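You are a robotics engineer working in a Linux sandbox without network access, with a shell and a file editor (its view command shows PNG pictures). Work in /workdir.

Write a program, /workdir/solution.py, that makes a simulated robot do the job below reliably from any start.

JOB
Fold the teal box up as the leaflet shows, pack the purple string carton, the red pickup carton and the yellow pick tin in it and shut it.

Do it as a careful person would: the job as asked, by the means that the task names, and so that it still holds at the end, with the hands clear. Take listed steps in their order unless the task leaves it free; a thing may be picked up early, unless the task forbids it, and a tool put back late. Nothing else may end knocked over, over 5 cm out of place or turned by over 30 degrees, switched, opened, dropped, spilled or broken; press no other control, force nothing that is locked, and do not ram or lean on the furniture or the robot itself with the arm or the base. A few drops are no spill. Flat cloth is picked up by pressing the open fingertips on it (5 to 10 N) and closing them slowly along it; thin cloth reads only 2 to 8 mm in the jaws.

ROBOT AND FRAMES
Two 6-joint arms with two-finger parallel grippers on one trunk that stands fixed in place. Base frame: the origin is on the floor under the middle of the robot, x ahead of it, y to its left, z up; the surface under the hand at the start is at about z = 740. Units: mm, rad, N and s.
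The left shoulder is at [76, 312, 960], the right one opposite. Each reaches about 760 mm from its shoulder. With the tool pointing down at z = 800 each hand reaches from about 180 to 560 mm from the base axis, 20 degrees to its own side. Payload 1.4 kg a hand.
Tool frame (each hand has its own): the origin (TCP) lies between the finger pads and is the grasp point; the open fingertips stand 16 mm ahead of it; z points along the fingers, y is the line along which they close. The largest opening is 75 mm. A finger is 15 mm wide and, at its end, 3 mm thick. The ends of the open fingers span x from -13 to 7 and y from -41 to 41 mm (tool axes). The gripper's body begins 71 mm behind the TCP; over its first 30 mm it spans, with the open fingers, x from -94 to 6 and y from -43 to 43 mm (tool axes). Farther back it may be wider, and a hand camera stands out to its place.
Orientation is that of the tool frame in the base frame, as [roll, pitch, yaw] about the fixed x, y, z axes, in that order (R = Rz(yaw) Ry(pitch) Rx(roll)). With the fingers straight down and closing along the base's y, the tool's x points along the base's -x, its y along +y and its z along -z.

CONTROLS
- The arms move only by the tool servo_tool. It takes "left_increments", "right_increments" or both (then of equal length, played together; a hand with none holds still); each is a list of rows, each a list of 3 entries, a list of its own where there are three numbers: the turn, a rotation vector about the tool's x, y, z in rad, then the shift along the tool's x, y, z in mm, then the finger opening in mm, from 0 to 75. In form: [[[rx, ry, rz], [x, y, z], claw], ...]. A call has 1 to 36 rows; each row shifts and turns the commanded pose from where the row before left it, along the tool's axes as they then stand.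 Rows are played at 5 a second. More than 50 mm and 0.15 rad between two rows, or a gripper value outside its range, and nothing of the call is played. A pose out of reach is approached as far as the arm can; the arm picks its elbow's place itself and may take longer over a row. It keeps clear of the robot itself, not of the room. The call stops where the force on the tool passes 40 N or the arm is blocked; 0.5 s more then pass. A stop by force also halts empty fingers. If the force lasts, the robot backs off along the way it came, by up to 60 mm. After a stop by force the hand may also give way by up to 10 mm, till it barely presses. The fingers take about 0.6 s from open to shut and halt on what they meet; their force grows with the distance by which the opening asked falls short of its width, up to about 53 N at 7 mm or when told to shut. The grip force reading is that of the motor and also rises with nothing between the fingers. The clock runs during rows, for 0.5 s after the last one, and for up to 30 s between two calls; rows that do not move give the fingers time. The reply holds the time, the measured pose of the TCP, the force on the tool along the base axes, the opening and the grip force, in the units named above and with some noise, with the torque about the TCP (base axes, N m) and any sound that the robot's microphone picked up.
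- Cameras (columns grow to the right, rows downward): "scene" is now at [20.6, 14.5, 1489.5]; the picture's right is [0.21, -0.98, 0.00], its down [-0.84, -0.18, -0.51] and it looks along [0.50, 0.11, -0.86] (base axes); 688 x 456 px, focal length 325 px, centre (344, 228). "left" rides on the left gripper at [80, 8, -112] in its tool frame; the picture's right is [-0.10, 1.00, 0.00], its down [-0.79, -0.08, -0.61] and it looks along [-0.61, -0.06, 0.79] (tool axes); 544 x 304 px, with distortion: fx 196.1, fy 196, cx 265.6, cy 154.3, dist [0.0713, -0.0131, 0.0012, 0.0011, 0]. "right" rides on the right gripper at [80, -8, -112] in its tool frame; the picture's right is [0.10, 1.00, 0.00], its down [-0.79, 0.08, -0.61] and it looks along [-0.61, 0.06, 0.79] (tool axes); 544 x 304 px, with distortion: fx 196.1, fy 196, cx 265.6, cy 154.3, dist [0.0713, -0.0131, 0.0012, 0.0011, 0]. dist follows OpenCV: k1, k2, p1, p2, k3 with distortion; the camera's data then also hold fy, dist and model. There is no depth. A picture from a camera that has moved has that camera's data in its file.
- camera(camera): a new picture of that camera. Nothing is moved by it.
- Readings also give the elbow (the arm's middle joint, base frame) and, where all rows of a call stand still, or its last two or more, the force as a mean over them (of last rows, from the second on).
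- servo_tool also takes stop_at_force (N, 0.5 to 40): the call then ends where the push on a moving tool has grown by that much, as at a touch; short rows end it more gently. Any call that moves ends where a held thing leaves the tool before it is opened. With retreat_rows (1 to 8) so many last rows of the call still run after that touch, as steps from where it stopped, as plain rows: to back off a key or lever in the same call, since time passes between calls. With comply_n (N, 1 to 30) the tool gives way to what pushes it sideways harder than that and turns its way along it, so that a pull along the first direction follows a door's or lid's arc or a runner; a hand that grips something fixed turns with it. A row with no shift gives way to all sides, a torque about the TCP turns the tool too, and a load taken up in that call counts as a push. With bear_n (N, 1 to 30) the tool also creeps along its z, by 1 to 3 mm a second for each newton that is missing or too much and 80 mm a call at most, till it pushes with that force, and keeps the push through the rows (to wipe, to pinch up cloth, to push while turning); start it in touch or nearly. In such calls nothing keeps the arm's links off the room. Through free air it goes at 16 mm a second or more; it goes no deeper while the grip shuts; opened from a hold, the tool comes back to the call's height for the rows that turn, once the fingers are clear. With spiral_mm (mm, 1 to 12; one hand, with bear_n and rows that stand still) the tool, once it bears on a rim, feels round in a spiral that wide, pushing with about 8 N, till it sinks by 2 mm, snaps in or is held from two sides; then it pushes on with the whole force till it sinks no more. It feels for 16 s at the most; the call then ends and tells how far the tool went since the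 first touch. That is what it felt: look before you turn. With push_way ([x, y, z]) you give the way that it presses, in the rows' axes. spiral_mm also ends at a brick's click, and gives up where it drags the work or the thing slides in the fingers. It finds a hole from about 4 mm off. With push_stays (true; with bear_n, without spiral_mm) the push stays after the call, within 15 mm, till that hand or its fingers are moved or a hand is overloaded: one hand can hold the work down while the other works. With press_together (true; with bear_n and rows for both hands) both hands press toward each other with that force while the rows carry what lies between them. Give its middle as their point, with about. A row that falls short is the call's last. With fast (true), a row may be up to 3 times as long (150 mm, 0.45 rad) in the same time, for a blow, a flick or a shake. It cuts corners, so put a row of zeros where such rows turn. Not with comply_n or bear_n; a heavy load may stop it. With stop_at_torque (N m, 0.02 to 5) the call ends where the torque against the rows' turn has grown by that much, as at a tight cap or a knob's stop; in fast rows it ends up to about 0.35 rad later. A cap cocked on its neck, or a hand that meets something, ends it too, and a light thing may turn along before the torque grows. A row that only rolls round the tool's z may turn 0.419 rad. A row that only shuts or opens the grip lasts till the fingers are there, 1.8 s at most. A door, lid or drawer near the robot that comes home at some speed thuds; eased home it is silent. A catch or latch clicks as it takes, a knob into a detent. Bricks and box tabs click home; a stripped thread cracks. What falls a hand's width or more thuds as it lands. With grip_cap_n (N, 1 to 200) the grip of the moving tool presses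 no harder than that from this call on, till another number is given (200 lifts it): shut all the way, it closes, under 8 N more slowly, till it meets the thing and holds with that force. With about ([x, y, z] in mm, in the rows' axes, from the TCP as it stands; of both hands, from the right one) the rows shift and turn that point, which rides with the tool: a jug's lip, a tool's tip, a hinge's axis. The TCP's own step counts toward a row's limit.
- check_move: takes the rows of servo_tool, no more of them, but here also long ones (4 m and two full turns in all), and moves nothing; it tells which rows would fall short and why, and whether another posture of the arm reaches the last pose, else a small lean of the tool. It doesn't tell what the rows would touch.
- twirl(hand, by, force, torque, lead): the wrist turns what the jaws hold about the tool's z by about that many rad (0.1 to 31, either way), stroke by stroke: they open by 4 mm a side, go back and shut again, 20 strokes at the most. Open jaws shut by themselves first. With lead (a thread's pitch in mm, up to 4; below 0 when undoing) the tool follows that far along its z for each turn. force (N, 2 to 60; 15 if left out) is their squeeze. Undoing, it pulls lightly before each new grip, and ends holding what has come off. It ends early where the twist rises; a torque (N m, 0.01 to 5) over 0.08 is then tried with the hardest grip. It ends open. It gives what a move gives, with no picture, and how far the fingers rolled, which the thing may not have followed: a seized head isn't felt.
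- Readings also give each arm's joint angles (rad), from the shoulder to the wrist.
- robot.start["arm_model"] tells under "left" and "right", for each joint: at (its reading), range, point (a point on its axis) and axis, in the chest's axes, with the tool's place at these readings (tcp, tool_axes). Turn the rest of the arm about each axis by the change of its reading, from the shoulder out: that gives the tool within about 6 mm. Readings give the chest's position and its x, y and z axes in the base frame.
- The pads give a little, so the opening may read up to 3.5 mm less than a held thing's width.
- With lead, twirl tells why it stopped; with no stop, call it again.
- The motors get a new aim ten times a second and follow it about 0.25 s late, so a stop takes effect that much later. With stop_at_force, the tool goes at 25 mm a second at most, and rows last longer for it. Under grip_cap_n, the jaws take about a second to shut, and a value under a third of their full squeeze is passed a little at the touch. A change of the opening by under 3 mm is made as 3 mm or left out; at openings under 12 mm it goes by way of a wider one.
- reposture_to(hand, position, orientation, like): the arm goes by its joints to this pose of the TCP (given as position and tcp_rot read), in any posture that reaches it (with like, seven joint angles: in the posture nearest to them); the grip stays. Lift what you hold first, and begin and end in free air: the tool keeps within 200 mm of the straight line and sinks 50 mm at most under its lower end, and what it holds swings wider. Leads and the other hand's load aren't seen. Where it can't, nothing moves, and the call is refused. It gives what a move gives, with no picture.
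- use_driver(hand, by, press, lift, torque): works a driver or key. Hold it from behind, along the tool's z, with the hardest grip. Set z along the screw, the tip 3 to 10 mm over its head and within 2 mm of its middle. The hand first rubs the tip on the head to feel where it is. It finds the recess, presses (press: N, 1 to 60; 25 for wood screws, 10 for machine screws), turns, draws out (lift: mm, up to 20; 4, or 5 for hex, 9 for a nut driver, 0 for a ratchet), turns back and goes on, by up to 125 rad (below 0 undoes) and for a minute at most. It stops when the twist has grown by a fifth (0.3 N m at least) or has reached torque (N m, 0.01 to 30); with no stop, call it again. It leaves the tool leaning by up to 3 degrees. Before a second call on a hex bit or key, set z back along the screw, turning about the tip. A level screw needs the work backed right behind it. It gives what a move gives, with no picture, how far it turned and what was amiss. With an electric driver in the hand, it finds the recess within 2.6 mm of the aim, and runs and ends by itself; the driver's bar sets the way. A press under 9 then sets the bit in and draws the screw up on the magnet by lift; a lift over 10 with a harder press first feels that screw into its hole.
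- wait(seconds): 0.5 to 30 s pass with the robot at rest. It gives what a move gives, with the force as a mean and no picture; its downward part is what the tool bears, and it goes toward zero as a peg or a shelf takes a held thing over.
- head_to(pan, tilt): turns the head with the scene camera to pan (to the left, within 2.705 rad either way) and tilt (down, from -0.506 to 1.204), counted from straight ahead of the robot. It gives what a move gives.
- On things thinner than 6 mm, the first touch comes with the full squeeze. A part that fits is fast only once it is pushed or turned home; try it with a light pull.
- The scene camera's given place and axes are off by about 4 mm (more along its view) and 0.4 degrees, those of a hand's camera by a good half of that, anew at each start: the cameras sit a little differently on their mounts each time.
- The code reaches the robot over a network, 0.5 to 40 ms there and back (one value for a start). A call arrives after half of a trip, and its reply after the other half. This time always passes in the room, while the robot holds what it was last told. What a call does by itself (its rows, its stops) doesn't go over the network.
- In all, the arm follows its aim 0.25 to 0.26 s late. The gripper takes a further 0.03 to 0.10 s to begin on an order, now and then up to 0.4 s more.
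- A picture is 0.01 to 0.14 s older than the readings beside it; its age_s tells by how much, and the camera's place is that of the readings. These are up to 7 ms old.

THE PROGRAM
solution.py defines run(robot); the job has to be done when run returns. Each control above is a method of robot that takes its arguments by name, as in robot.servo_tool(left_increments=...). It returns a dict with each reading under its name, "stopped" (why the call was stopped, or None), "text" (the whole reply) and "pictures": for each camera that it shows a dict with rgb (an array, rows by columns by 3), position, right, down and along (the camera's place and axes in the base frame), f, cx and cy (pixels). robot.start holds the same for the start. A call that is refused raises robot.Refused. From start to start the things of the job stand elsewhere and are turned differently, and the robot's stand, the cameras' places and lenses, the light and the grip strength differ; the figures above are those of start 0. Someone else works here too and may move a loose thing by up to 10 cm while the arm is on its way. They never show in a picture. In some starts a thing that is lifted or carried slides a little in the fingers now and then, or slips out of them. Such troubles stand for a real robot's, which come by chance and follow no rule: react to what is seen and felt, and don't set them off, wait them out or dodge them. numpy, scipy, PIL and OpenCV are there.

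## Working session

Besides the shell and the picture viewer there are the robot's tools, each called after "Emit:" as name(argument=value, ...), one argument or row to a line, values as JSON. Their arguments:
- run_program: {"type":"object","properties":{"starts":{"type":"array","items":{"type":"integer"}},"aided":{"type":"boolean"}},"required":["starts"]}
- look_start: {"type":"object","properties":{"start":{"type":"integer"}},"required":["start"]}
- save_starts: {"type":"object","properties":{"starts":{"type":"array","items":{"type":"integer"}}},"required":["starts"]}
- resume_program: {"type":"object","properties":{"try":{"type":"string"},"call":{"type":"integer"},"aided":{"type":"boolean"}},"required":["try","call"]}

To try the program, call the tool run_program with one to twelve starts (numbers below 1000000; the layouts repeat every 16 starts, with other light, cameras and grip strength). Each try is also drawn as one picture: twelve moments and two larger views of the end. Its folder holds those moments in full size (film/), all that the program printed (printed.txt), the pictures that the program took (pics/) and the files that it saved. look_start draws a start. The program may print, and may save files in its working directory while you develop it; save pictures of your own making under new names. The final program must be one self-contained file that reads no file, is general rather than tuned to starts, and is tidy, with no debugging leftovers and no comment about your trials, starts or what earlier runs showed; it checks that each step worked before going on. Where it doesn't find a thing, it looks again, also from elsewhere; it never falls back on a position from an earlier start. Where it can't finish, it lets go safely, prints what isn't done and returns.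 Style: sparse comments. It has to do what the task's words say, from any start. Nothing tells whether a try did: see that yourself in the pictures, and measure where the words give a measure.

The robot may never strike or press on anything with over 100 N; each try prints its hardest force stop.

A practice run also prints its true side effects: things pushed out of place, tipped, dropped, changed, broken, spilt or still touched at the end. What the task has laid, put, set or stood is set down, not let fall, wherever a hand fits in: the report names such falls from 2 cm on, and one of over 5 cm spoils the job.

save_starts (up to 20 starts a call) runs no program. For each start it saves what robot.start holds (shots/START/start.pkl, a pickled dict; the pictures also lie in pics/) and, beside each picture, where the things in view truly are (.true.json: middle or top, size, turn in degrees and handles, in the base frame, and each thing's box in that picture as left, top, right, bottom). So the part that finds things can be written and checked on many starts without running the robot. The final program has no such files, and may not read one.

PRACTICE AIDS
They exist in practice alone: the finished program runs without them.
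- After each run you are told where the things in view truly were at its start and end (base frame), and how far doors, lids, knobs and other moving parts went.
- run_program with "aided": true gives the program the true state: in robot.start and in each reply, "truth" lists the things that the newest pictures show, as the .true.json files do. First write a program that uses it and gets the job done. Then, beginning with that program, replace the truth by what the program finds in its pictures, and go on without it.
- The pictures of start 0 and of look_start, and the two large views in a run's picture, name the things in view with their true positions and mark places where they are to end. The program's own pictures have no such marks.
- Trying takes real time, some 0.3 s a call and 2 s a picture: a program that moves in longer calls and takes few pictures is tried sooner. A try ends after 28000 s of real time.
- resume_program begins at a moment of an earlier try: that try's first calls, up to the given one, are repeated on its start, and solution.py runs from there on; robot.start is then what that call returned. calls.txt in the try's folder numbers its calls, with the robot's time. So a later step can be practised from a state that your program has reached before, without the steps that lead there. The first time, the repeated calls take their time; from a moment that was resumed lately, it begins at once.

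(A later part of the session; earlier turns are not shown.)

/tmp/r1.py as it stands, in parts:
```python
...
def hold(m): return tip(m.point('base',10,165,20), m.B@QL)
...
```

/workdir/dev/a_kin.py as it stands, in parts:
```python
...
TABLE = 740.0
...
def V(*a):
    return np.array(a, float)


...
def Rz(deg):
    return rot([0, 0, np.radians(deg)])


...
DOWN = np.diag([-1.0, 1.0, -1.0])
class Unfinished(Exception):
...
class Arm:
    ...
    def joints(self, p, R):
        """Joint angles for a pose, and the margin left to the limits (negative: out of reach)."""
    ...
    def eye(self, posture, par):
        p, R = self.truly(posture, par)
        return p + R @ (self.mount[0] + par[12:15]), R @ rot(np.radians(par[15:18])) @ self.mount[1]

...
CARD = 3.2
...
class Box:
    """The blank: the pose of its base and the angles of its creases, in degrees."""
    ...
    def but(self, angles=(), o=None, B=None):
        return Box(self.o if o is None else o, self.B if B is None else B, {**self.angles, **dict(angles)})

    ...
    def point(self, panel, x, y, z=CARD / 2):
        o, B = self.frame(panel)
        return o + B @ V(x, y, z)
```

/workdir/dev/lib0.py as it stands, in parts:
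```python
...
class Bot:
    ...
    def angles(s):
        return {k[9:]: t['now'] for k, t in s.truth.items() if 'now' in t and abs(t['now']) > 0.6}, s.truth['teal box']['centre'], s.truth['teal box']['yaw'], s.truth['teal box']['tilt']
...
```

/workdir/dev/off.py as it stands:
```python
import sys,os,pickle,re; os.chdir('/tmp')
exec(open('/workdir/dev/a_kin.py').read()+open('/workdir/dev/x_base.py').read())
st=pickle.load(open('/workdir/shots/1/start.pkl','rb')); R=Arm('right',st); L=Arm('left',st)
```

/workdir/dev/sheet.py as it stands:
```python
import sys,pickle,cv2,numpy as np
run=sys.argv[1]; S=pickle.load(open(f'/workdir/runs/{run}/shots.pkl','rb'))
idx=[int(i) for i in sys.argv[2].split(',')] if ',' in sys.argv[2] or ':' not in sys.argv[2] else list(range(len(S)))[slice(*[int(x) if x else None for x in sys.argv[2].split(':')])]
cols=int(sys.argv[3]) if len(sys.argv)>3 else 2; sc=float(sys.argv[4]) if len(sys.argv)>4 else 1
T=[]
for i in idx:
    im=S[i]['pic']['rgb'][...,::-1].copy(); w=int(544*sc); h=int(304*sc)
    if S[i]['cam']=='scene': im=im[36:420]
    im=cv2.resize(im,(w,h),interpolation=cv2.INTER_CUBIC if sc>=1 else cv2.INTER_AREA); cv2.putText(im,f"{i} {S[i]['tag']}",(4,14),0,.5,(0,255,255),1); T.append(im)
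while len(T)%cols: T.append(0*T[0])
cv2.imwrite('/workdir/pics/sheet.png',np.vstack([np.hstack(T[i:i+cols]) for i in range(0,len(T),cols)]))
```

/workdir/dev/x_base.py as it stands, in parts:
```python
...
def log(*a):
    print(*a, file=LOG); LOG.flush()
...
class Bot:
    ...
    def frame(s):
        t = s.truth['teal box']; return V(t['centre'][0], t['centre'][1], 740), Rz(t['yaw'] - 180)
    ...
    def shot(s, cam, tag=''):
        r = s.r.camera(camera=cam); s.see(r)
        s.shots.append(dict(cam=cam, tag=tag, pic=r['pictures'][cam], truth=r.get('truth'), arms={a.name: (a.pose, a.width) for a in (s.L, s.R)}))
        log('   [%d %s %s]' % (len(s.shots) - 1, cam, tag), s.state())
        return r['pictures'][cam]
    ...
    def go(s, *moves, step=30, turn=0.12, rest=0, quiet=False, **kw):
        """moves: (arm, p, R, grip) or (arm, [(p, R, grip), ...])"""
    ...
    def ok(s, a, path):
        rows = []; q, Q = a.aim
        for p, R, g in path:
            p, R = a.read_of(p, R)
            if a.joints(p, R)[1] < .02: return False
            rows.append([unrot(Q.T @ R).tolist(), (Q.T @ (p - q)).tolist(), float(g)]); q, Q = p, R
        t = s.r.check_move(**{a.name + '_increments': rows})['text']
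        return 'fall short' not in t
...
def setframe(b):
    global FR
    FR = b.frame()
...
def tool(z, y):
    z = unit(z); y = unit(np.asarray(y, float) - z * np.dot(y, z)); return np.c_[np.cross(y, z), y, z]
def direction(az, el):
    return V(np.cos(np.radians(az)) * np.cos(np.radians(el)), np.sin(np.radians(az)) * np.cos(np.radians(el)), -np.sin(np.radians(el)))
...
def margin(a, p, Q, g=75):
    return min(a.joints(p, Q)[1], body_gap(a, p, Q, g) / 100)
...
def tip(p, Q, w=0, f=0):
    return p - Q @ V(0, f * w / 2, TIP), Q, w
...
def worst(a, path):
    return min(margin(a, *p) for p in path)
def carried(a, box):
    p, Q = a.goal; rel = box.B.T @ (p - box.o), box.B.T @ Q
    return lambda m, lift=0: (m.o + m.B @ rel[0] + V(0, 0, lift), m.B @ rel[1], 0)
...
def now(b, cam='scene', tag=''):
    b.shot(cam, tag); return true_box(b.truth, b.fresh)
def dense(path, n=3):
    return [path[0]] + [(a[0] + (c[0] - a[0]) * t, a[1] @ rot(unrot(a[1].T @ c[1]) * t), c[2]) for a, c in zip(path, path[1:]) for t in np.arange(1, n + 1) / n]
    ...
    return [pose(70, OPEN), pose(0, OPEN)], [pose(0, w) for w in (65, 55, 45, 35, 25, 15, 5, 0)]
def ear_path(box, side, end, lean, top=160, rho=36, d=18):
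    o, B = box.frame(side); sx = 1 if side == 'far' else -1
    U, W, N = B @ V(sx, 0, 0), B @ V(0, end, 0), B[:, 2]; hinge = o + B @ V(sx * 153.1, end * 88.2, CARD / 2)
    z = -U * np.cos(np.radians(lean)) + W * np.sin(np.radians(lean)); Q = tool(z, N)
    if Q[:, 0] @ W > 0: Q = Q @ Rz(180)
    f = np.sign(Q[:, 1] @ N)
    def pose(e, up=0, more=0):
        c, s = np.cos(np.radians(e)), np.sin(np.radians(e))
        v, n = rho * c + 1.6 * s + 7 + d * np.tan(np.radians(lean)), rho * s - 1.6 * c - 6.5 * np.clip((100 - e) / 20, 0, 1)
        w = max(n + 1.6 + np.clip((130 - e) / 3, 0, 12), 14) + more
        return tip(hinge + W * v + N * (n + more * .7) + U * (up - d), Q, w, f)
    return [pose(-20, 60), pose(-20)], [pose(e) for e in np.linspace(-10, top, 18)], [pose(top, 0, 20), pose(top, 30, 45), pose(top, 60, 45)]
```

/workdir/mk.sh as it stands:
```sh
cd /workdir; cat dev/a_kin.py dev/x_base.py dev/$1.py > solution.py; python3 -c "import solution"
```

View /workdir/pics/sheet.png

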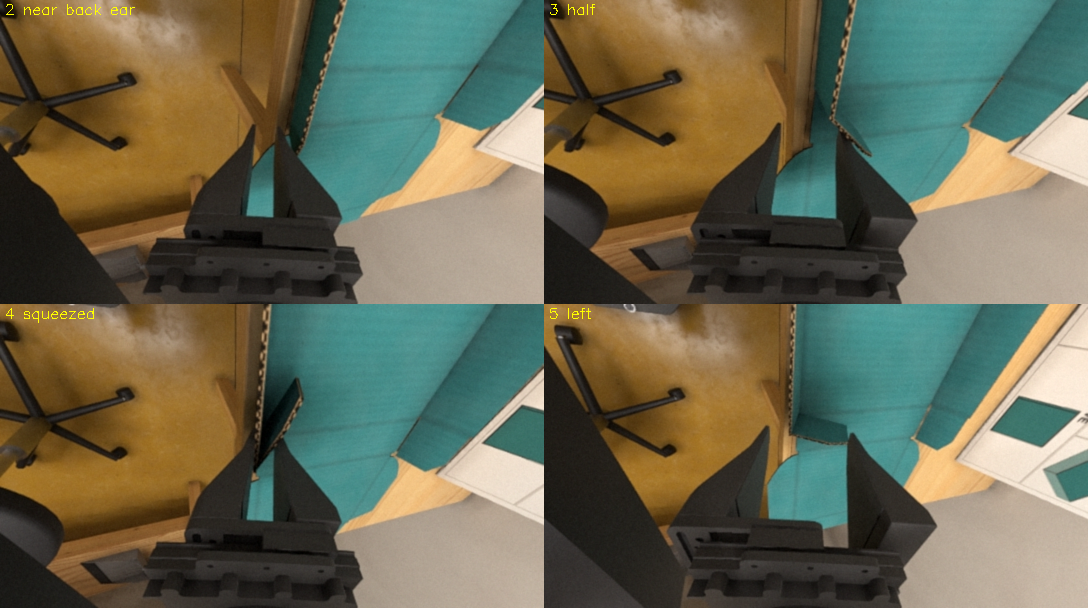

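```bash
cd /workdir && cat > /tmp/r2.py <<'E'
exec(open('/workdir/dev/off.py').read())
for side,end in (('far',-1),('far',1),('near',-1),('near',1)):
 for y in (-80,-180,-280):
  for xc in (300,340,380,420,450):
    out=[]
    for ang in (75,90):
      m=Box(V(xc,y,TABLE),np.eye(3)).but({side:ang})
      for lean in (-10,0,15,30):
        P=ear_path(m,side,end,lean); P=P[0]+P[1][::3]+P[2]
        out.append('%5.2f'%worst(R,P))
      out.append('|')
    print(side,end,y,xc,*out)
m=Box(V(416,-141,TABLE),np.eye(3)).but({'far':74})
for p in sum(ear_path(m,'far',-1,0),[])[::4]: print(R.joints(*p[:2]))
E
python3 /tmp/r2.py | sed 's/np.float64//g'
```

```text
far -1 -80 300  0.26  0.20  0.09 -0.09 |  0.23  0.15  0.02 -0.13 |
far -1 -80 340  0.09  0.02 -0.12 -0.40 |  0.25  0.19  0.07 -0.08 |
far -1 -80 380 -0.25 -0.27 -0.37 -0.46 |  0.28  0.21  0.11 -0.03 |
far -1 -80 420 -0.49 -0.55 -0.65 -0.76 |  0.29  0.24  0.14 -0.11 |
far -1 -80 450 -0.78 -0.85 -0.94 -1.04 |  0.03 -0.05 -0.12 -0.26 |
far -1 -180 300  0.19  0.20  0.19  0.13 |  0.53  0.45  0.31  0.15 |
far -1 -180 340  0.01  0.02  0.01 -0.02 |  0.52  0.45  0.33  0.18 |
far -1 -180 380 -0.27 -0.27 -0.27 -0.30 |  0.41  0.43  0.34  0.21 |
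far -1 -180 420 -0.56 -0.56 -0.56 -0.56 |  0.24  0.26  0.27  0.23 |
far -1 -180 450 -0.85 -0.85 -0.85 -0.85 | -0.06 -0.05 -0.06 -0.08 |
far -1 -280 300  0.04  0.12  0.22  0.30 |  0.49  0.57  0.62  0.49 |
far -1 -280 340 -0.30 -0.17  0.01  0.13 |  0.39  0.48  0.58  0.49 |
far -1 -280 380 -0.42 -0.35 -0.24 -0.20 |  0.25  0.35  0.46  0.49 |
far -1 -280 420 -0.80 -0.73 -0.62 -0.52 | -0.09  0.07  0.21  0.31 |
far -1 -280 450 -1.08 -1.01 -0.91 -0.81 | -0.31 -0.21 -0.08  0.02 |
far 1 -80 300 -1.01 -0.78 -0.41 -0.02 | -0.46 -0.19  0.23  0.65 |
far 1 -80 340 -1.30 -1.09 -0.74 -0.36 | -0.72 -0.46 -0.06  0.33 |
far 1 -80 380 -1.60 -1.40 -1.07 -0.71 | -0.99 -0.75 -0.37  0.01 |
far 1 -80 420 -1.91 -1.72 -1.41 -1.07 | -1.28 -1.05 -0.69 -0.33 |
far 1 -80 450 -2.15 -1.97 -1.67 -1.34 | -1.51 -1.28 -0.93 -0.59 |
far 1 -180 300 -0.37 -0.23  0.06  0.38 |  0.16  0.36  0.62  0.86 |
far 1 -180 340 -0.70 -0.53 -0.26  0.02 | -0.14  0.16  0.48  0.74 |
far 1 -180 380 -1.03 -0.87 -0.62 -0.36 | -0.36 -0.16  0.14  0.42 |
far 1 -180 420 -1.37 -1.22 -0.98 -0.73 | -0.68 -0.49 -0.21  0.06 |
far 1 -180 450 -1.62 -1.49 -1.26 -1.02 | -0.92 -0.74 -0.47 -0.22 |
far 1 -280 300 -0.07  0.06  0.21  0.34 |  0.42  0.53  0.67  0.62 |
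far 1 -280 340 -0.29 -0.25 -0.04  0.15 |  0.31  0.43  0.57  0.61 |
far 1 -280 380 -0.57 -0.47 -0.31 -0.16 |  0.14  0.28  0.44  0.57 |
far 1 -280 420 -0.93 -0.84 -0.70 -0.55 | -0.19 -0.06  0.12  0.28 |
far 1 -280 450 -1.21 -1.12 -0.98 -0.84 | -0.46 -0.33 -0.16 -0.01 |
near -1 -80 300 -0.49 -0.44 -0.74 -0.94 | -0.31 -0.22 -0.34 -0.51 |
near -1 -80 340 -0.35 -0.38 -0.48 -0.69 | -0.06 -0.06 -0.23 -0.40 |
near -1 -80 380  0.02 -0.11 -0.33 -0.55 |  0.12  0.03 -0.13 -0.30 |
near -1 -80 420  0.10 -0.01 -0.21 -0.43 |  0.17  0.09 -0.06 -0.22 |
near -1 -80 450  0.15  0.04 -0.14 -0.35 |  0.20  0.12 -0.01 -0.17 |
near -1 -180 300 -0.49 -0.40 -0.48 -0.55 | -0.31 -0.22 -0.15 -0.29 |
near -1 -180 340 -0.35 -0.38 -0.32 -0.32 | -0.06 -0.05 -0.02 -0.06 |
near -1 -180 380  0.05  0.02  0.00 -0.16 |  0.34  0.34  0.23  0.02 |
near -1 -180 420  0.34  0.28  0.20 -0.05 |  0.54  0.44  0.27  0.08 |
near -1 -180 450  0.45  0.39  0.24  0.01 |  0.53  0.44  0.29  0.12 |
near -1 -280 300 -0.39 -0.31 -0.32 -0.55 | -0.11 -0.13 -0.15 -0.29 |
near -1 -280 340 -0.01 -0.11 -0.32 -0.31 |  0.09 -0.00 -0.02 -0.02 |
near -1 -280 380  0.16  0.06  0.00  0.00 |  0.41  0.36  0.35  0.36 |
near -1 -280 420  0.45  0.44  0.34  0.24 |  0.66  0.74  0.64  0.49 |
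near -1 -280 450  0.66  0.58  0.45  0.36 |  0.64  0.71  0.63  0.49 |
near 1 -80 300 -0.49 -0.40 -0.32 -0.39 | -0.31 -0.22 -0.14 -0.13 |
near 1 -80 340 -0.35 -0.38 -0.32 -0.31 | -0.06 -0.05 -0.02 -0.02 |
near 1 -80 380  0.05  0.02  0.00  0.00 |  0.23  0.34  0.35  0.36 |
near 1 -80 420  0.40  0.42  0.40  0.40 |  0.15  0.42  0.75  0.75 |
near 1 -80 450  0.41  0.67  0.70  0.70 |  0.07  0.36  0.72  1.01 |
near 1 -180 300 -0.40 -0.35 -0.32 -0.39 | -0.31 -0.22 -0.14 -0.13 |
near 1 -180 340 -0.32 -0.35 -0.32 -0.31 | -0.06 -0.05 -0.02 -0.02 |
near 1 -180 380  0.05  0.02  0.00  0.00 |  0.34  0.34  0.35  0.36 |
near 1 -180 420  0.40  0.42  0.40  0.40 |  0.45  0.62  0.75  0.75 |
near 1 -180 450  0.66  0.68  0.70  0.60 |  0.41  0.59  0.79  0.89 |
near 1 -280 300 -0.49 -0.40 -0.32 -0.39 | -0.31 -0.22 -0.14 -0.13 |
near 1 -280 340 -0.35 -0.38 -0.32 -0.31 | -0.06 -0.05 -0.02 -0.02 |
near 1 -280 380  0.05  0.02  0.00  0.00 |  0.34  0.34  0.35  0.36 |
near 1 -280 420  0.40  0.42  0.40  0.29 |  0.61  0.72  0.71  0.58 |
near 1 -280 450  0.66  0.66  0.53  0.40 |  0.59  0.69  0.76  0.64 |
(array([-0. ,  1.4,  0.2,  1.8,  1.6,  1.5]), (-0.5489561420673555))
(array([-0. ,  1.5,  0.2,  1.7,  1.6,  1.5]), (-0.18325282780027896))
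(array([-0. ,  1.5,  0.2,  1.7,  1.6,  1.6]), (-0.19222208847689215))
(array([0. , 1.3, 0.5, 1.6, 1.6, 1.6]), (-0.0718307042452726))
(array([0.1, 1.3, 0.5, 1.6, 1.5, 1.7]), (-0.04105265405032954))
(array([0.1, 1.4, 0.4, 1.6, 1.5, 1.7]), (-0.10538542671058204))
```

```bash
cd /workdir && python3 - <<'E'
s=open('dev/x_base.py').read()
s=s[:s.index('def ear_path')]+'''def ear_path(box, side, end, lean, top=162, rho=36, d=18):
    out = 50 * np.cos(np.radians(box.angles[side]))
    o, B = box.but({side: 90}).frame(side); sx = 1 if side == 'far' else -1
    U, W, N = B @ V(sx, 0, 0), B @ V(0, end, 0), B[:, 2]; hinge = o + B @ V(sx * 153.1, end * 88.2, CARD / 2)
    z = -U * np.cos(np.radians(lean)) + W * np.sin(np.radians(lean)); Q = tool(z, N)
    if Q[:, 0] @ W > 0: Q = Q @ Rz(180)
    f = np.sign(Q[:, 1] @ N)
    def pose(e, up=0, more=0, out=0):
        c, s = np.cos(np.radians(e)), np.sin(np.radians(e))
        v, n = rho * c + 1.6 * s + 7 + d * np.tan(np.radians(lean)), rho * s - 1.6 * c - 6.5 * np.clip((100 - e) / 20, 0, 1)
        w = max(n + 1.6 + np.clip((110 - e) / 3, 0, 14), 14) + more
        return tip(hinge + W * v + N * (n + more * .7 - out) + U * (up - d), Q, w, f)
    return [pose(0, 50, 0, out + 12), pose(0, 0, 0, out + 12)], [pose(e) for e in np.linspace(0, top, 14)], [pose(top, 0, 20), pose(top, 45, 45)]
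'''
open('dev/x_base.py','w').write(s)
E
cat > dev/e11.py <<'E'
RESUME = '026_start1'
def main(b, robot):
    setframe(b); L, R = b.L, b.R
    def slide(x, y):
        box = now(b); hold = carried(L, box); m = box.but(o=V(x, y, TABLE), B=np.eye(3))
        b.go((L, [hold(box, 10), hold(m, 10), hold(m)]), rest=1, step=12)
    b.go((R, V(330, -300, 930), Rz(-70) @ DOWN, 0), quiet=True)
    for side, end in (('near', 1), ('far', 1), ('far', -1)):
        if side == 'far' and end == 1: slide(378, -170)
        box = now(b); name = side + (' front ear' if end > 0 else ' back ear')
        for lean in ((20, 10, 30, 0) if end > 0 else (0, -10, 10)):
            P = ear_path(box, side, end, lean); via = [(V(340, box.o[1] - 60, 900), Rz(70 * end) @ DOWN, 14)]
            mg = worst(R, dense([(*R.goal, 75)] + via + P[0] + P[1] + P[2])); ok = b.ok(R, via + P[0] + P[1] + P[2]); log(name, lean, mg, ok)
            if mg > .05 and ok: break
        else: raise Unfinished('no way')
        b.go((R, via + P[0]), rest=1, step=45, turn=.145); b.shot('right', name)
        b.go((R, P[1][:8]), rest=0); b.shot('right', 'half')
        b.go((R, P[1][8:]), rest=10); b.shot('right', 'squeezed')
        b.go((R, P[2]), rest=0); b.shot('right', 'left')
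    b.go((R, V(330, -300, 960), DOWN, 0), quiet=True); b.shot('scene')
E
sh mk.sh e11; tail -3 runs/026_start1/calls.txt; grep servo runs/026_start1/calls.txt | tail -1
```

```text
107 179.7 s servo_tool
108 179.7 s camera
109 179.7 s camera
107 179.7 s servo_tool
```

Emit:
resume_program(
  try="026_start1",
  call=107,
  aided=true,
)

```text
start 1: the program ran to its end; ended at 223 s after 35 calls; force stops 0; side effects: order box inner is still touched; picture: runs/027_start1/film.png
truly, at the start (base frame, mm): teal box middle [424.0, -125.0, 741.0], turned -177.0 degrees; purple string carton middle [483.0, 184.0, 750.0], turned -95.0 degrees; teal box inside top [424.0, -127.0, 743.0], turned -177.0 degrees; red pickup carton middle [396.0, 186.0, 753.0], turned -102.0 degrees; yellow pick tin middle [656.0, 148.0, 749.0], turned -2.0 degrees; teal box right side middle [296.0, -132.0, 741.0], turned to -0.0 degrees (shut 90.0, open 0.0); teal box right front ear middle [290.0, -14.0, 741.0], turned to -0.0 degrees (shut 90.0, open 0.0); teal box right back ear middle [302.0, -249.0, 741.0], turned to 0.0 degrees (shut 90.0, open 0.0); teal box front wall middle [418.0, -7.0, 741.0], turned to -0.0 degrees (shut 90.0, open 0.0); teal box wall top middle [416.0, 23.0, 741.0], turned to -0.0 degrees (shut 90.0, open 0.0); teal box inner wall middle [415.0, 52.0, 741.0], turned to -0.0 degrees (shut 90.0, open 0.0); teal box back wall middle [430.0, -243.0, 741.0], turned to -0.0 degrees (shut 90.0, open 0.0); caddy middle [500.0, 440.0, 756.0], turned -90.0 degrees; teal box right lid wing middle [318.0, -366.0, 741.0], turned to 0.0 degrees (shut 90.0, open 0.0); teal box left side middle [552.0, -118.0, 741.0], turned to 0.0 degrees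 (shut 90.0, open 0.0); teal box left front ear middle [546.0, -1.0, 741.0], turned to -0.0 degrees (shut 90.0, open 0.0)
truly, at the end (base frame, mm): teal box middle [361.0, -170.0, 742.0], turned 178.0 degrees; purple string carton middle [483.0, 184.0, 750.0], turned -95.0 degrees; teal box inside top [361.0, -172.0, 743.0], turned 178.0 degrees; red pickup carton middle [396.0, 186.0, 753.0], turned -102.0 degrees; yellow pick tin middle [656.0, 148.0, 749.0], turned -2.0 degrees; teal box inner wall middle [369.0, -1.0, 763.0], turned to 33.6 degrees (shut 90.0, open 0.0); teal box wall top middle [368.0, -22.0, 744.0], turned to 9.3 degrees (shut 90.0, open 0.0); teal box front wall middle [367.0, -52.0, 742.0], turned to 1.6 degrees (shut 90.0, open 0.0); teal box left front ear middle [474.0, -58.0, 767.0], turned to 1.0 degrees (shut 90.0, open 0.0); teal box right front ear middle [279.0, -62.0, 774.0], turned to 56.4 degrees (shut 90.0, open 0.0); teal box right back ear middle [275.0, -259.0, 776.0], turned to 81.8 degrees (shut 90.0, open 0.0); teal box left side middle [470.0, -175.0, 767.0], turned to 74.8 degrees (shut 90.0, open 0.0); teal box left back ear middle [438.0, -266.0, 775.0], turned to 82.0 degrees (shut 90.0, open 0.0); teal box back wall middle [356.0, -289.0, 742.0], turned to -0.1 degrees (shut 90.0, open 0.0); teal box right side middle [251.0, -166.0, 767.0], turned to 71.2 degrees (shut 90.0, open 0.0); teal box lid middle [351.0, -401.0, 741.0], turned to 0.0 degrees (shut 90.0, open 0.0)
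truly, parts that move: teal box right side turns from 90 (shut) to 0 (open) degrees: -0 at the start, -0 to 91.4 on the way, 71.2 at the end; teal box right front ear turns from 90 (shut) to 0 (open) degrees: -0 at the start, -1.2 to 91.3 on the way, 56.4 at the end; teal box right back ear turns from 90 (shut) to 0 (open) degrees: 0 at the start, 0 to 155.5 on the way, 81.8 at the end; teal box front wall turns from 90 (shut) to 0 (open) degrees: -0 at the start, -0 to 2.3 on the way, 1.6 at the end; teal box wall top turns from 90 (shut) to 0 (open) degrees: -0 at the start, -0 to 9.8 on the way, 9.3 at the end; teal box inner wall turns from 90 (shut) to 0 (open) degrees: -0 at the start, -0 to 34.5 on the way, 33.6 at the end; teal box back wall turns from 90 (shut) to 0 (open) degrees: -0 at the start, -0.8 to 1.1 on the way, -0.1 at the end; teal box right lid wing turns from 90 (shut) to 0 (open) degrees: 0 at the start, 0 to 0.2 on the way, 0.2 at the end
```

```bash
cd /workdir && cat runs/027_start1/log.txt | cut -c1-230; python3 dev/sheet.py 027_start1 1:20 4 .7
```

```text
   [0 scene ] fw=1.3 iw=34.2 lbe=-0.9? lfe=-1.2 ls=73.9 rbe=82.1 rfe=-1.1 rs=65.1 wt=9.7 box [416.0, -141.0, 742.0] -179.0 tilt 0
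near front ear 20 0.4163924885013164 True
187 right tip [-146.9  138.    34.8] err [ 2.6  0.2 -0.4] rot [ 0.2 -0.5 -0.1] F [-1.4 -4.7  2.2] w 13.0  
   [1 right near front ear] fw=1.3 iw=34.2 lbe=-0.8 lfe=-1.2 ls=73.9 rbe=82.1 rfe=-1.1 rs=65.1 wt=9.6 box [415.0, -141.0, 742.0] -179.0 tilt 0
189 right tip [-96.7 124.   38.9] err [-7.1 18.4  3.6] rot [3.6 1.2 1.8] F [-1.5  5.4 -0.1] w 40.3  
   [2 right half] fw=1.5 iw=33.6 lbe=-0.8 lfe=-1.2 ls=73.9 rbe=82.0 rfe=42.1 rs=91.4 wt=9.5 box [423.0, -143.0, 742.0] -178.0 tilt 0
193 right tip [-93.6  97.2  41.2] err [ 7.8 24.6  6.2] rot [ 5.  -1.8  1.6] F [1.  5.6 0.9] w 14.6  
   [3 right squeezed] fw=2.0 iw=33.1 lbe=-0.8 lfe=-1.2 ls=73.9 rbe=82.0 rfe=91.3 rs=89.3 wt=8.7 box [423.0, -147.0, 742.0] -178.0 tilt 1
194 right tip [-95.1  77.2  77.3] err [-2.4  1.4 -3. ] rot [0.4 0.6 0. ] F [-0.4 -0.6 -4.3] w 59.5  
   [4 right left] fw=2.0 iw=33.0 lbe=-0.8 lfe=-1.2 ls=73.9 rbe=82.0 rfe=57.4 rs=71.5 wt=9.3 box [420.0, -146.0, 742.0] -178.0 tilt 0
   [5 scene ] fw=2.0 iw=33.0 lbe=-0.8 lfe=-1.2 ls=73.9 rbe=82.0 rfe=57.3 rs=71.5 wt=9.3 box [420.0, -146.0, 742.0] -178.0 tilt 0
196 left tip [-25.  151.7  21.8] err [ 7.1 -2.9  9.4] rot [-1.2 -0.9  0.4] F [0.5 1.3 2.7] w 2.2  
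   [6 scene ] fw=1.3 iw=34.5 lbe=-0.8 lfe=-1.2 ls=73.9 rbe=81.9 rfe=56.6 rs=71.4 wt=9.6 box [379.0, -164.0, 741.0] 180.0 tilt 0
far front ear 20 0.0738397820043491 True
199 right tip [146.3 136.8  40.1] err [ 3.7 -1.   5. ] rot [-0.1 -0.4 -0.4] F [1.3 0.1 1. ] w 13.9  
   [7 right far front ear] fw=1.3 iw=34.4 lbe=-0.8 lfe=-1.2 ls=73.9 rbe=81.9 rfe=56.5 rs=71.4 wt=9.5 box [378.0, -165.0, 741.0] 180.0 tilt 0
202 right tip [106.7 120.2  40.3] err [14.8 13.9  5.7] rot [ 2.6 -3.6  0.4] F [6.3 4.7 0. ] w 40.3  
   [8 right half] bw=1.1 iw=33.5 lbe=-0.8 lfe=14.4 ls=96.2 rbe=81.9 rfe=56.5 rs=71.4 wt=9.2 box [361.0, -173.0, 744.0] 178.0 tilt 1
205 right tip [121.1  89.8  41.9] err [9.4 8.7 7. ] rot [ 2.  -2.3  0. ] F [-2.3  0.6  0.4] w 14.6  
   [9 right squeezed] fw=2.0 iw=32.5 lbe=-0.8 lfe=8.1 ls=86.7 rbe=81.8 rfe=56.5 rs=71.3 wt=8.7 box [360.0, -174.0, 743.0] 177.0 tilt 1
206 right tip [103.2  82.4  75.2] err [ 1.4 -0.9 -4.9] rot [-0.6 -0.3  0.1] F [-4.2 -2.6  0.5] w 58.9  
   [10 right left] fw=2.3 iw=32.8 lbe=-0.8 lfe=2.1 ls=75.6 rbe=81.8 rfe=56.5 rs=71.2 wt=8.9 box [360.0, -172.0, 742.0] 177.0 tilt 0
   [11 scene ] fw=2.3 iw=32.8 lbe=-0.8 lfe=2.1 ls=75.6 rbe=81.8 rfe=56.5 rs=71.2 wt=8.9 box [360.0, -172.0, 742.0] 177.0 tilt 0
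far back ear 0 0.38832050498111403 True
213 right tip [ 144.3 -128.9   36.5] err [3.3 2.4 1.4] rot [ 0.  -0.6  0.4] F [ 0.7 -0.8  2. ] w 13.9  
   [12 right far back ear] fw=2.3 iw=32.9 lbe=-0.8 lfe=2.3 llw=1.3 ls=74.5 rbe=81.8? rfe=56.5 rs=71.2 wt=9.2 box [361.0, -172.0, 741.0] 177.0 tilt 0
215 right tip [  94.1 -104.4   33.6] err [ 4.8 -5.6 -1.3] rot [-1.2 -0.8 -0.3] F [-1.8 -1.5  0.7] w 40.0  
   [13 right half] fw=2.0 iw=33.0 lbe=71.3 lfe=1.0 llw=1.3 ls=90.7 rbe=81.8 rfe=56.5 rs=71.2? wt=9.4 box [360.0, -171.0, 741.0] 177.0 tilt 0
218 right tip [101.1 -73.1  34.9] err [  5.1 -10.3   0. ] rot [-2.  -0.7 -0.6] F [-3.  -2.9 -0.8] w 14.3  
   [14 right squeezed] fw=1.7 iw=33.5 lbe=150.0 lfe=1.0 llw=1.3 ls=86.7 rbe=81.8 rfe=56.4 rs=71.2? wt=9.3 box [361.0, -170.0, 742.0] 177.0 tilt 0
220 right tip [ 87.  -66.5  75.2] err [ 1.  -2.8 -5. ] rot [-1.1  0.5 -0.2] F [-1.1 -1.  -1.8] w 59.5  
   [15 right left] fw=1.7 iw=33.5 lbe=83.0 lfe=1.0 llw=1.3 ls=74.8 rbe=81.8 rfe=56.4 rs=71.2? wt=9.3 box [361.0, -170.0, 742.0] 177.0 tilt 0
   [16 scene ] fw=1.6 iw=33.6 lbe=82.0 lfe=1.0 llw=1.3? ls=74.8 rbe=81.8 rfe=56.4 rs=71.2 wt=9.3 box [361.0, -170.0, 742.0] 178.0 tilt 0
```

View /workdir/pics/sheet.png

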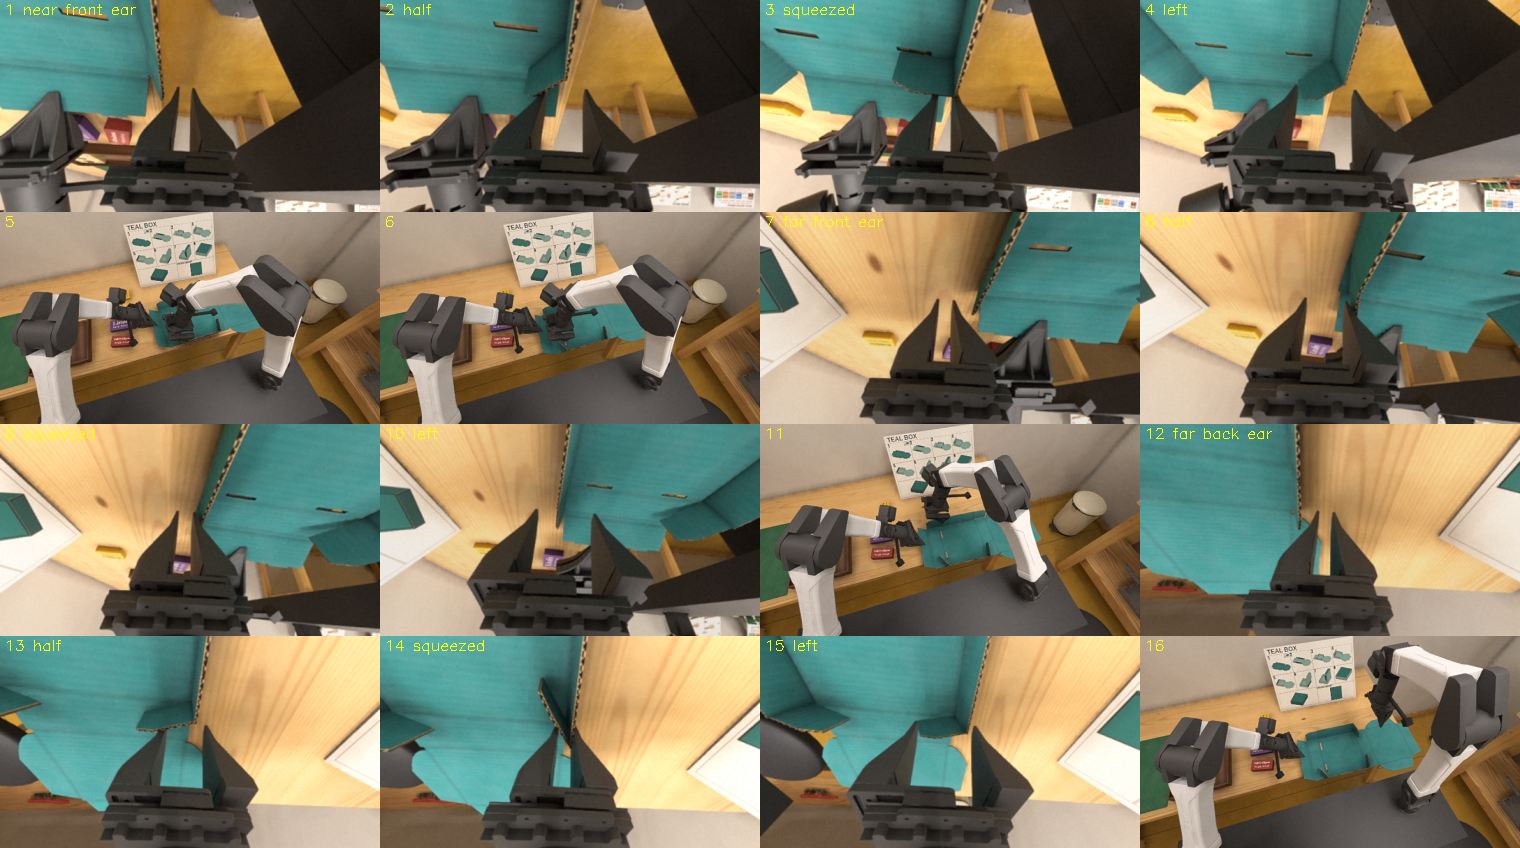

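```bash
cd /workdir && cat >> dev/x_base.py <<'E'
def ear_turn(box, side, end, upright=85, top=160, rho=35, d=16):
    name = side + (' front ear' if end > 0 else ' back ear'); sx = 1 if side == 'far' else -1
    def pose(e, w=0, up=0, a=upright):
        o, B = box.but({side: a, name: e}).frame(name); Q = tool(B @ V(-sx, 0, 0), B[:, 2])
        if Q[:, 0] @ B[:, 1] * end * sx < 0: Q = Q @ Rz(180)
        return tip(o + B @ V(sx * (153.1 - d + up), end * (88.2 + rho), CARD / 2), Q, w)
    e = box.angles[name]
    return [pose(e, 50, 40), pose(e, 50), pose(e)], [pose(a) for a in np.linspace(e, top, 12)], [pose(top - 25), pose(top - 50), pose(90, 0), pose(90, 40), pose(90, 40, 35)]
E
cat > /tmp/r2.py <<'E'
exec(open('/workdir/dev/off.py').read())
QL=tool(direction(-90,48),V(0,0,-1))
def hold(m): return tip(m.point('base',0,165,20), m.B@QL)
for th in (0,15,30):
 for y in (-130,-180,-230,-280):
  out=[]
  for xc in (340,370,400,430):
    m=Box(V(xc,y,TABLE),Rz(th))
    for side,end in (('far',1),('far',-1),('near',1),('near',-1)):
        P=ear_turn(m,side,end); P=P[0]+P[1][::3]+P[1][-1:]+P[2][-1:]
        out.append('%5.2f'%worst(R,P))
    out.append('L%.1f |'%margin(L,*hold(m)))
  print(th,y,*out)
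E
python3 /tmp/r2.py | sed 's/np.float64//g'
```

```text
0 -130 -0.07  0.50  0.06  0.10 L0.7 | -0.03  0.41  0.13  0.29 L0.9 | -0.19  0.29  0.20  0.48 L0.9 | -0.45  0.09  0.25  0.48 L0.9 |
0 -180  0.03  0.52  0.10  0.10 L0.7 |  0.06  0.43  0.28  0.29 L0.9 |  0.02  0.32  0.34  0.51 L0.9 | -0.24  0.15  0.39  0.63 L0.9 |
0 -230  0.13  0.47  0.10  0.10 L0.7 |  0.16  0.43  0.29  0.29 L1.0 |  0.18  0.32  0.51  0.54 L0.9 | -0.08  0.16  0.54  0.69 L0.9 |
0 -280  0.25  0.34  0.10  0.10 L0.7 |  0.26  0.35  0.29  0.29 L1.0 |  0.27  0.30  0.55  0.54 L0.9 |  0.05  0.11  0.72  0.73 L0.6 |
15 -130  0.12  0.42 -0.22  0.29 L0.0 |  0.13  0.31  0.02  0.54 L0.3 | -0.12  0.13  0.32  0.69 L0.6 | -0.37 -0.15  0.58  0.81 L0.9 |
15 -180  0.21  0.40 -0.22  0.29 L0.0 |  0.24  0.35  0.02  0.54 L0.3 |  0.13  0.21  0.32  0.69 L0.6 | -0.13 -0.09  0.62  0.81 L0.9 |
15 -230  0.31  0.29 -0.22  0.29 L0.0 |  0.34  0.28  0.02  0.52 L0.3 |  0.27  0.23  0.32  0.64 L0.6 |  0.07 -0.09  0.62  0.69 L0.9 |
15 -280  0.42  0.17 -0.22  0.29 L0.0 |  0.45  0.17  0.02  0.50 L0.3 |  0.35  0.17  0.32  0.51 L0.6 |  0.21 -0.08  0.62  0.51 L0.9 |
30 -130  0.30  0.33 -0.22  0.54 L-0.4 |  0.22  0.21 -0.22  0.66 L-0.2 |  0.01 -0.09  0.05  0.71 L0.1 | -0.21 -0.33  0.35  0.67 L0.4 |
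30 -180  0.39  0.22 -0.22  0.48 L-0.3 |  0.36  0.21 -0.22  0.57 L-0.2 |  0.25  0.08  0.05  0.54 L0.1 |  0.06 -0.21  0.35  0.52 L0.4 |
30 -230  0.49  0.11 -0.22  0.37 L-0.4 |  0.45  0.10 -0.22  0.36 L-0.2 |  0.36  0.09  0.05  0.36 L0.1 |  0.24 -0.13  0.35  0.35 L0.4 |
30 -280  0.58 -0.01 -0.22  0.13 L-0.4 |  0.52 -0.01 -0.22  0.15 L-0.2 |  0.44 -0.01  0.05  0.17 L0.1 |  0.33 -0.09  0.35  0.18 L0.4 |
```

```bash
cd /workdir && cat > dev/e11.py <<'E'
RESUME = '025_start1'
def main(b, robot):
    setframe(b); L, R = b.L, b.R
    def slide(x, y):
        box = now(b); hold = carried(L, box); m = box.but(o=V(x, y, TABLE), B=np.eye(3))
        b.go((L, [hold(box, 6), hold(m, 6), hold(m, -14)]), rest=1, step=12)
    b.go((R, V(330, -330, 930), DOWN, 0), quiet=True)
    slide(388, -230)
    for side, end in (('near', 1), ('far', 1), ('far', -1), ('near', -1)):
        box = now(b); name = side + (' front ear' if end > 0 else ' back ear')
        P = ear_turn(box, side, end); via = [(V(350, box.o[1] - 30, 880), DOWN, 50)]
        mg = worst(R, dense([(*R.goal, 75)] + via + P[0] + P[1] + P[2])); ok = b.ok(R, via + P[0] + P[1] + P[2]); log(name, mg, ok)
        if not (mg > .03 and ok): raise Unfinished('no way')
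        b.go((R, via + P[0][:2]), rest=1, step=45, turn=.145); b.shot('right', name)
        b.go((R, P[0][2:]), rest=3); b.shot('right', 'pinched')
        b.go((R, P[1]), rest=8, turn=.145); b.shot('right', 'over')
        b.go((R, P[2]), rest=0, turn=.145); b.shot('right', 'left')
    b.go((R, V(330, -330, 930), DOWN, 0), quiet=True); b.shot('scene')
E
sh mk.sh e11
```

```text
(no output)
```

Emit:
resume_program(
  try="025_start1",
  call=95,
  aided=true,
)

```text
start 1: the program ran to its end; ended at 234 s after 45 calls; force stops 0; side effects: order box inner is still touched; picture: runs/028_start1/film.png
truly, at the start (base frame, mm): teal box middle [424.0, -125.0, 741.0], turned -177.0 degrees; purple string carton middle [483.0, 184.0, 750.0], turned -95.0 degrees; teal box inside top [424.0, -127.0, 743.0], turned -177.0 degrees; red pickup carton middle [396.0, 186.0, 753.0], turned -102.0 degrees; yellow pick tin middle [656.0, 148.0, 749.0], turned -2.0 degrees; teal box right side middle [296.0, -132.0, 741.0], turned to -0.0 degrees (shut 90.0, open 0.0); teal box right front ear middle [290.0, -14.0, 741.0], turned to -0.0 degrees (shut 90.0, open 0.0); teal box right back ear middle [302.0, -249.0, 741.0], turned to 0.0 degrees (shut 90.0, open 0.0); teal box front wall middle [418.0, -7.0, 741.0], turned to -0.0 degrees (shut 90.0, open 0.0); teal box wall top middle [416.0, 23.0, 741.0], turned to -0.0 degrees (shut 90.0, open 0.0); teal box inner wall middle [415.0, 52.0, 741.0], turned to -0.0 degrees (shut 90.0, open 0.0); teal box back wall middle [430.0, -243.0, 741.0], turned to -0.0 degrees (shut 90.0, open 0.0); caddy middle [500.0, 440.0, 756.0], turned -90.0 degrees; teal box right lid wing middle [318.0, -366.0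, 741.0], turned to 0.0 degrees (shut 90.0, open 0.0); teal box left side middle [552.0, -118.0, 741.0], turned to 0.0 degrees (shut 90.0, open 0.0); teal box left front ear middle [546.0, -1.0, 741.0], turned to -0.0 degrees (shut 90.0, open 0.0)
truly, at the end (base frame, mm): teal box middle [389.0, -237.0, 742.0], turned 180.0 degrees; purple string carton middle [483.0, 184.0, 750.0], turned -95.0 degrees; teal box inside top [389.0, -239.0, 743.0], turned 180.0 degrees; red pickup carton middle [396.0, 186.0, 753.0], turned -102.0 degrees; yellow pick tin middle [656.0, 148.0, 749.0], turned -2.0 degrees; teal box inner wall middle [389.0, -67.0, 762.0], turned to 33.7 degrees (shut 90.0, open 0.0); teal box wall top middle [389.0, -89.0, 743.0], turned to 9.0 degrees (shut 90.0, open 0.0); teal box front wall middle [389.0, -119.0, 742.0], turned to 1.0 degrees (shut 90.0, open 0.0); teal box left front ear middle [470.0, -145.0, 775.0], turned to 81.1 degrees (shut 90.0, open 0.0); teal box right front ear middle [307.0, -147.0, 776.0], turned to 86.3 degrees (shut 90.0, open 0.0); teal box right back ear middle [307.0, -327.0, 776.0], turned to 86.7 degrees (shut 90.0, open 0.0); teal box right side middle [279.0, -237.0, 767.0], turned to 71.5 degrees (shut 90.0, open 0.0); teal box back wall middle [389.0, -356.0, 742.0], turned to -0.0 degrees (shut 90.0, open 0.0); teal box left back ear middle [469.0, -329.0, 775.0], turned to 82.9 degrees (shut 90.0, open 0.0); teal box left side middle [498.0, -237.0, 767.0], turned to 74.9 degrees (shut 90.0, open 0.0); teal box lid middle [389.0, -469.0, 742.0], turned to -0.0 degrees (shut 90.0, open 0.0)
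truly, parts that move: teal box right side turns from 90 (shut) to 0 (open) degrees: -0 at the start, -0 to 85.5 on the way, 71.5 at the end; teal box right front ear turns from 90 (shut) to 0 (open) degrees: -0 at the start, -1.7 to 158.7 on the way, 86.3 at the end; teal box right back ear turns from 90 (shut) to 0 (open) degrees: 0 at the start, 0 to 159.2 on the way, 86.7 at the end; teal box front wall turns from 90 (shut) to 0 (open) degrees: -0 at the start, -0 to 1.9 on the way, 1 at the end; teal box wall top turns from 90 (shut) to 0 (open) degrees: -0 at the start, -0 to 9.8 on the way, 9 at the end; teal box inner wall turns from 90 (shut) to 0 (open) degrees: -0 at the start, -0 to 34.9 on the way, 33.7 at the end; teal box back wall turns from 90 (shut) to 0 (open) degrees: -0 at the start, -0.4 to 0.1 on the way, -0 at the end; teal box right lid wing turns from 90 (shut) to 0 (open) degrees: 0 at the start, 0 to 0.2 on the way, 0.2 at the end
```

```bash
cd /workdir && cat runs/028_start1/log.txt | cut -c1-200; python3 dev/sheet.py 028_start1 2:22 5 .56
```

```text
   [0 scene ] fw=1.9 iw=33.7 lbe=-0.9? lfe=-1.3 ls=73.9 rfe=-1.1 rs=71.1 wt=9.8 box [414.0, -140.0, 742.0] -179.0 tilt 0
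171 left tip [-12.4  76.3  20.3] err [ 5.1 -5.1 13.7] rot [-2.1 -1.  -0.7] F [-2.6  2.7  4.2] w 2.2  
   [1 scene ] iw=34.9 lbe=-0.8 lfe=-1.3 ls=73.9 rfe=-1.1 rs=71.0 wt=9.5 box [388.0, -233.0, 742.0] 180.0 tilt 0
near front ear 0.4020513767694518 True
174 right tip [-105.   124.4   39.1] err [0.2 1.2 2.1] rot [ 0.3 -0.1 -0.4] F [0.3 0.8 0.9] w 49.9  
   [2 right near front ear] iw=34.8 lbe=-0.8 lfe=-1.3 ls=73.9 rfe=-1.1 rs=71.0 wt=9.5 box [388.0, -233.0, 741.0] 180.0 tilt 0
176 right tip [-104.4  123.9   38.8] err [0.7 0.8 1.8] rot [-0.  -0.4 -0.1] F [1.  2.8 1. ] w 2.2  
   [3 right pinched] iw=34.4 lbe=-0.8 lfe=-1.3 ls=73.9 rfe=-1.7 rs=84.7 wt=9.5 box [387.0, -234.0, 742.0] 180.0 tilt 0
183 right tip [-90.2  58.5  39.4] err [1.4 2.4 1.4] rot [-0.  -0.2  0.3] F [1.4 0.6 0.9] w 1.9  
   [4 right over] iw=34.5 lbe=-0.8 lfe=-1.2 ls=73.9 rfe=158.7 rs=85.0 wt=9.4 box [387.0, -234.0, 741.0] 179.0 tilt 0
186 right tip [-74.3  87.9  72.6] err [-0.9 -0.1 -2.4] rot [ 0.1  0.2 -0.3] F [-1.4 -2.3 -2.2] w 40.0  
   [5 right left] iw=34.5 lbe=-0.8 lfe=-1.2 ls=73.9 rfe=86.4 rs=71.3 wt=9.4 box [387.0, -234.0, 741.0] 180.0 tilt 0
   [6 scene ] iw=34.5 lbe=-0.8 lfe=-1.2 ls=73.9 rfe=86.4 rs=71.3 wt=9.4 box [387.0, -234.0, 741.0] 180.0 tilt 0
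far front ear 0.15449286459993683 True
190 right tip [107.  122.3  37.7] err [ 1.6 -0.9  0.8] rot [-0.1 -0.3 -0.1] F [3.6 1.2 0.5] w 49.9  
   [7 right far front ear] iw=34.7 lbe=-0.8 lfe=-1.2 ls=73.9 rfe=86.4 rs=71.3 wt=9.4 box [387.0, -234.0, 741.0] 179.0 tilt 0
192 right tip [104.  124.7  37. ] err [ 0.8 -0.3  0.1] rot [ 0.  -0.4 -0. ] F [2.4 0.2 0.2] w 2.2  
   [8 right pinched] iw=34.7 lbe=-0.8 lfe=-0.8 ls=85.1 rfe=86.4 rs=71.2 wt=9.4 box [387.0, -234.0, 742.0] 180.0 tilt 0
198 right tip [92.2 59.1 39. ] err [-0.7  3.9  0.7] rot [ 0.2 -1.1 -7.7] F [0.4 2.5 0.6] w 2.5  
   [9 right over] iw=34.0 lbe=-0.8 lfe=148.2 ls=86.9 rfe=86.3 rs=71.2 wt=9.2 box [394.0, -238.0, 743.0] -178.0 tilt 1
201 right tip [68.8 88.8 70.4] err [-0.1 -0.9 -4.7] rot [-0.4  0.3 -0.1] F [-1.4  0.3 -2.9] w 40.0  
   [10 right left] fw=1.1 iw=33.7 lbe=-0.8 lfe=81.2 ls=74.8 rfe=86.3 rs=71.2 wt=9.1 box [393.0, -237.0, 742.0] -179.0 tilt 0
   [11 scene ] fw=1.1 iw=33.7 lbe=-0.8 lfe=81.2 ls=74.8 rfe=86.3 rs=71.2 wt=9.1 box [393.0, -237.0, 742.0] -179.0 tilt 0
far back ear 0.27133997968192647 True
206 right tip [ 106.5 -120.6   39.3] err [1.4 2.7 2.3] rot [ 0.  -0.4 -0.4] F [1.5 0.8 1.2] w 50.8  
   [12 right far back ear] fw=1.1 iw=33.7 lbe=-0.8 lfe=81.2 llw=1.3 ls=74.8 rfe=86.3 rs=71.2 wt=9.1 box [393.0, -237.0, 741.0] -179.0 tilt 0
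207 right tip [ 105.9 -121.5   39.4] err [0.7 1.8 2.4] rot [ 0.1 -0.2  0. ] F [1.  1.1 0.9] w 1.9  
   [13 right pinched] fw=1.3 iw=33.5 lbe=-1.4 lfe=81.2 llw=1.3 ls=85.0 rfe=86.3 rs=71.2? wt=9.0 box [393.0, -238.0, 741.0] -179.0 tilt 0
214 right tip [ 88.6 -57.4  41.8] err [-4.2 -2.9  3.6] rot [-0.   0.5  5.2] F [ 2.6 -2.6  1.4] w 2.2  
   [14 right over] fw=1.3 iw=33.7 lbe=151.5 lfe=81.1 llw=1.3 ls=84.5 rfe=86.3 rs=71.2? wt=9.0 box [391.0, -237.0, 742.0] -180.0 tilt 0
217 right tip [ 74.6 -86.4  70.7] err [-1.7  0.4 -4.4] rot [ 0.1  0.5 -0.4] F [-1.7 -0.1 -2.4] w 40.0  
   [15 right left] fw=1.1 iw=33.7 lbe=83.0 lfe=81.1 llw=1.3 ls=75.0 rfe=86.3 rs=71.2 wt=9.0 box [391.0, -237.0, 741.0] -180.0 tilt 0
   [16 scene ] fw=1.1 iw=33.7 lbe=83.0 lfe=81.1 llw=1.3 ls=75.0 rfe=86.3 rs=71.2? wt=9.0 box [391.0, -237.0, 741.0] -180.0 tilt 0
near back ear 0.34220643865020195 True
221 right tip [-102.5 -123.5   37.8] err [ 2.1 -0.2  0.8] rot [-0.4 -0.1  0.3] F [-0.  -0.2  1. ] w 50.8  
   [17 right near back ear] fw=1.0 iw=33.8 lbe=82.9 lfe=81.1 llw=1.3? ls=75.0? rfe=86.3 rs=71.2 wt=9.0 box [391.0, -237.0, 742.0] -180.0 tilt 0
223 right tip [-104.4 -122.2   36.2] err [ 0.2  1.  -0.8] rot [-0.1 -0.1 -0. ] F [-1.   1.1  0. ] w 1.9  
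   [18 right pinched] fw=1.2 iw=33.5 lbe=82.9 lfe=81.1 llw=1.3? ls=75.0? rfe=86.3 rs=85.0 wt=8.9 box [389.0, -237.0, 742.0] 180.0 tilt 0
230 right tip [-89.9 -54.6  37.6] err [ 0.8  0.6 -0.6] rot [ 0.4  0.2 -0.7] F [ 0.9 -0.6  0.1] w 1.9  
   [19 right over] fw=1.1 iw=33.6 lbe=82.9 lfe=81.1 llw=1.3? ls=75.0? rbe=159.2 rfe=86.3 rs=85.5 wt=8.9 box [389.0, -237.0, 741.0] -180.0 tilt 0
233 right tip [-71.2 -87.6  72.3] err [-0.4  0.7 -2.7] rot [-0.  0. -0.] F [ 2.   1.  -4.3] w 40.0  
   [20 right left] fw=1.1 iw=33.7 lbe=82.9 lfe=81.1 llw=1.3? ls=75.0? rbe=86.7 rfe=86.3 rs=71.5 wt=9.0 box [389.0, -237.0, 742.0] 180.0 tilt 0
   [21 scene ] fw=1.0 iw=33.7 lbe=82.9 lfe=81.1 llw=1.3? ls=74.9 rbe=86.7 rfe=86.3 rs=71.5 wt=9.0 box [389.0, -237.0, 742.0] 180.0 tilt 0
```

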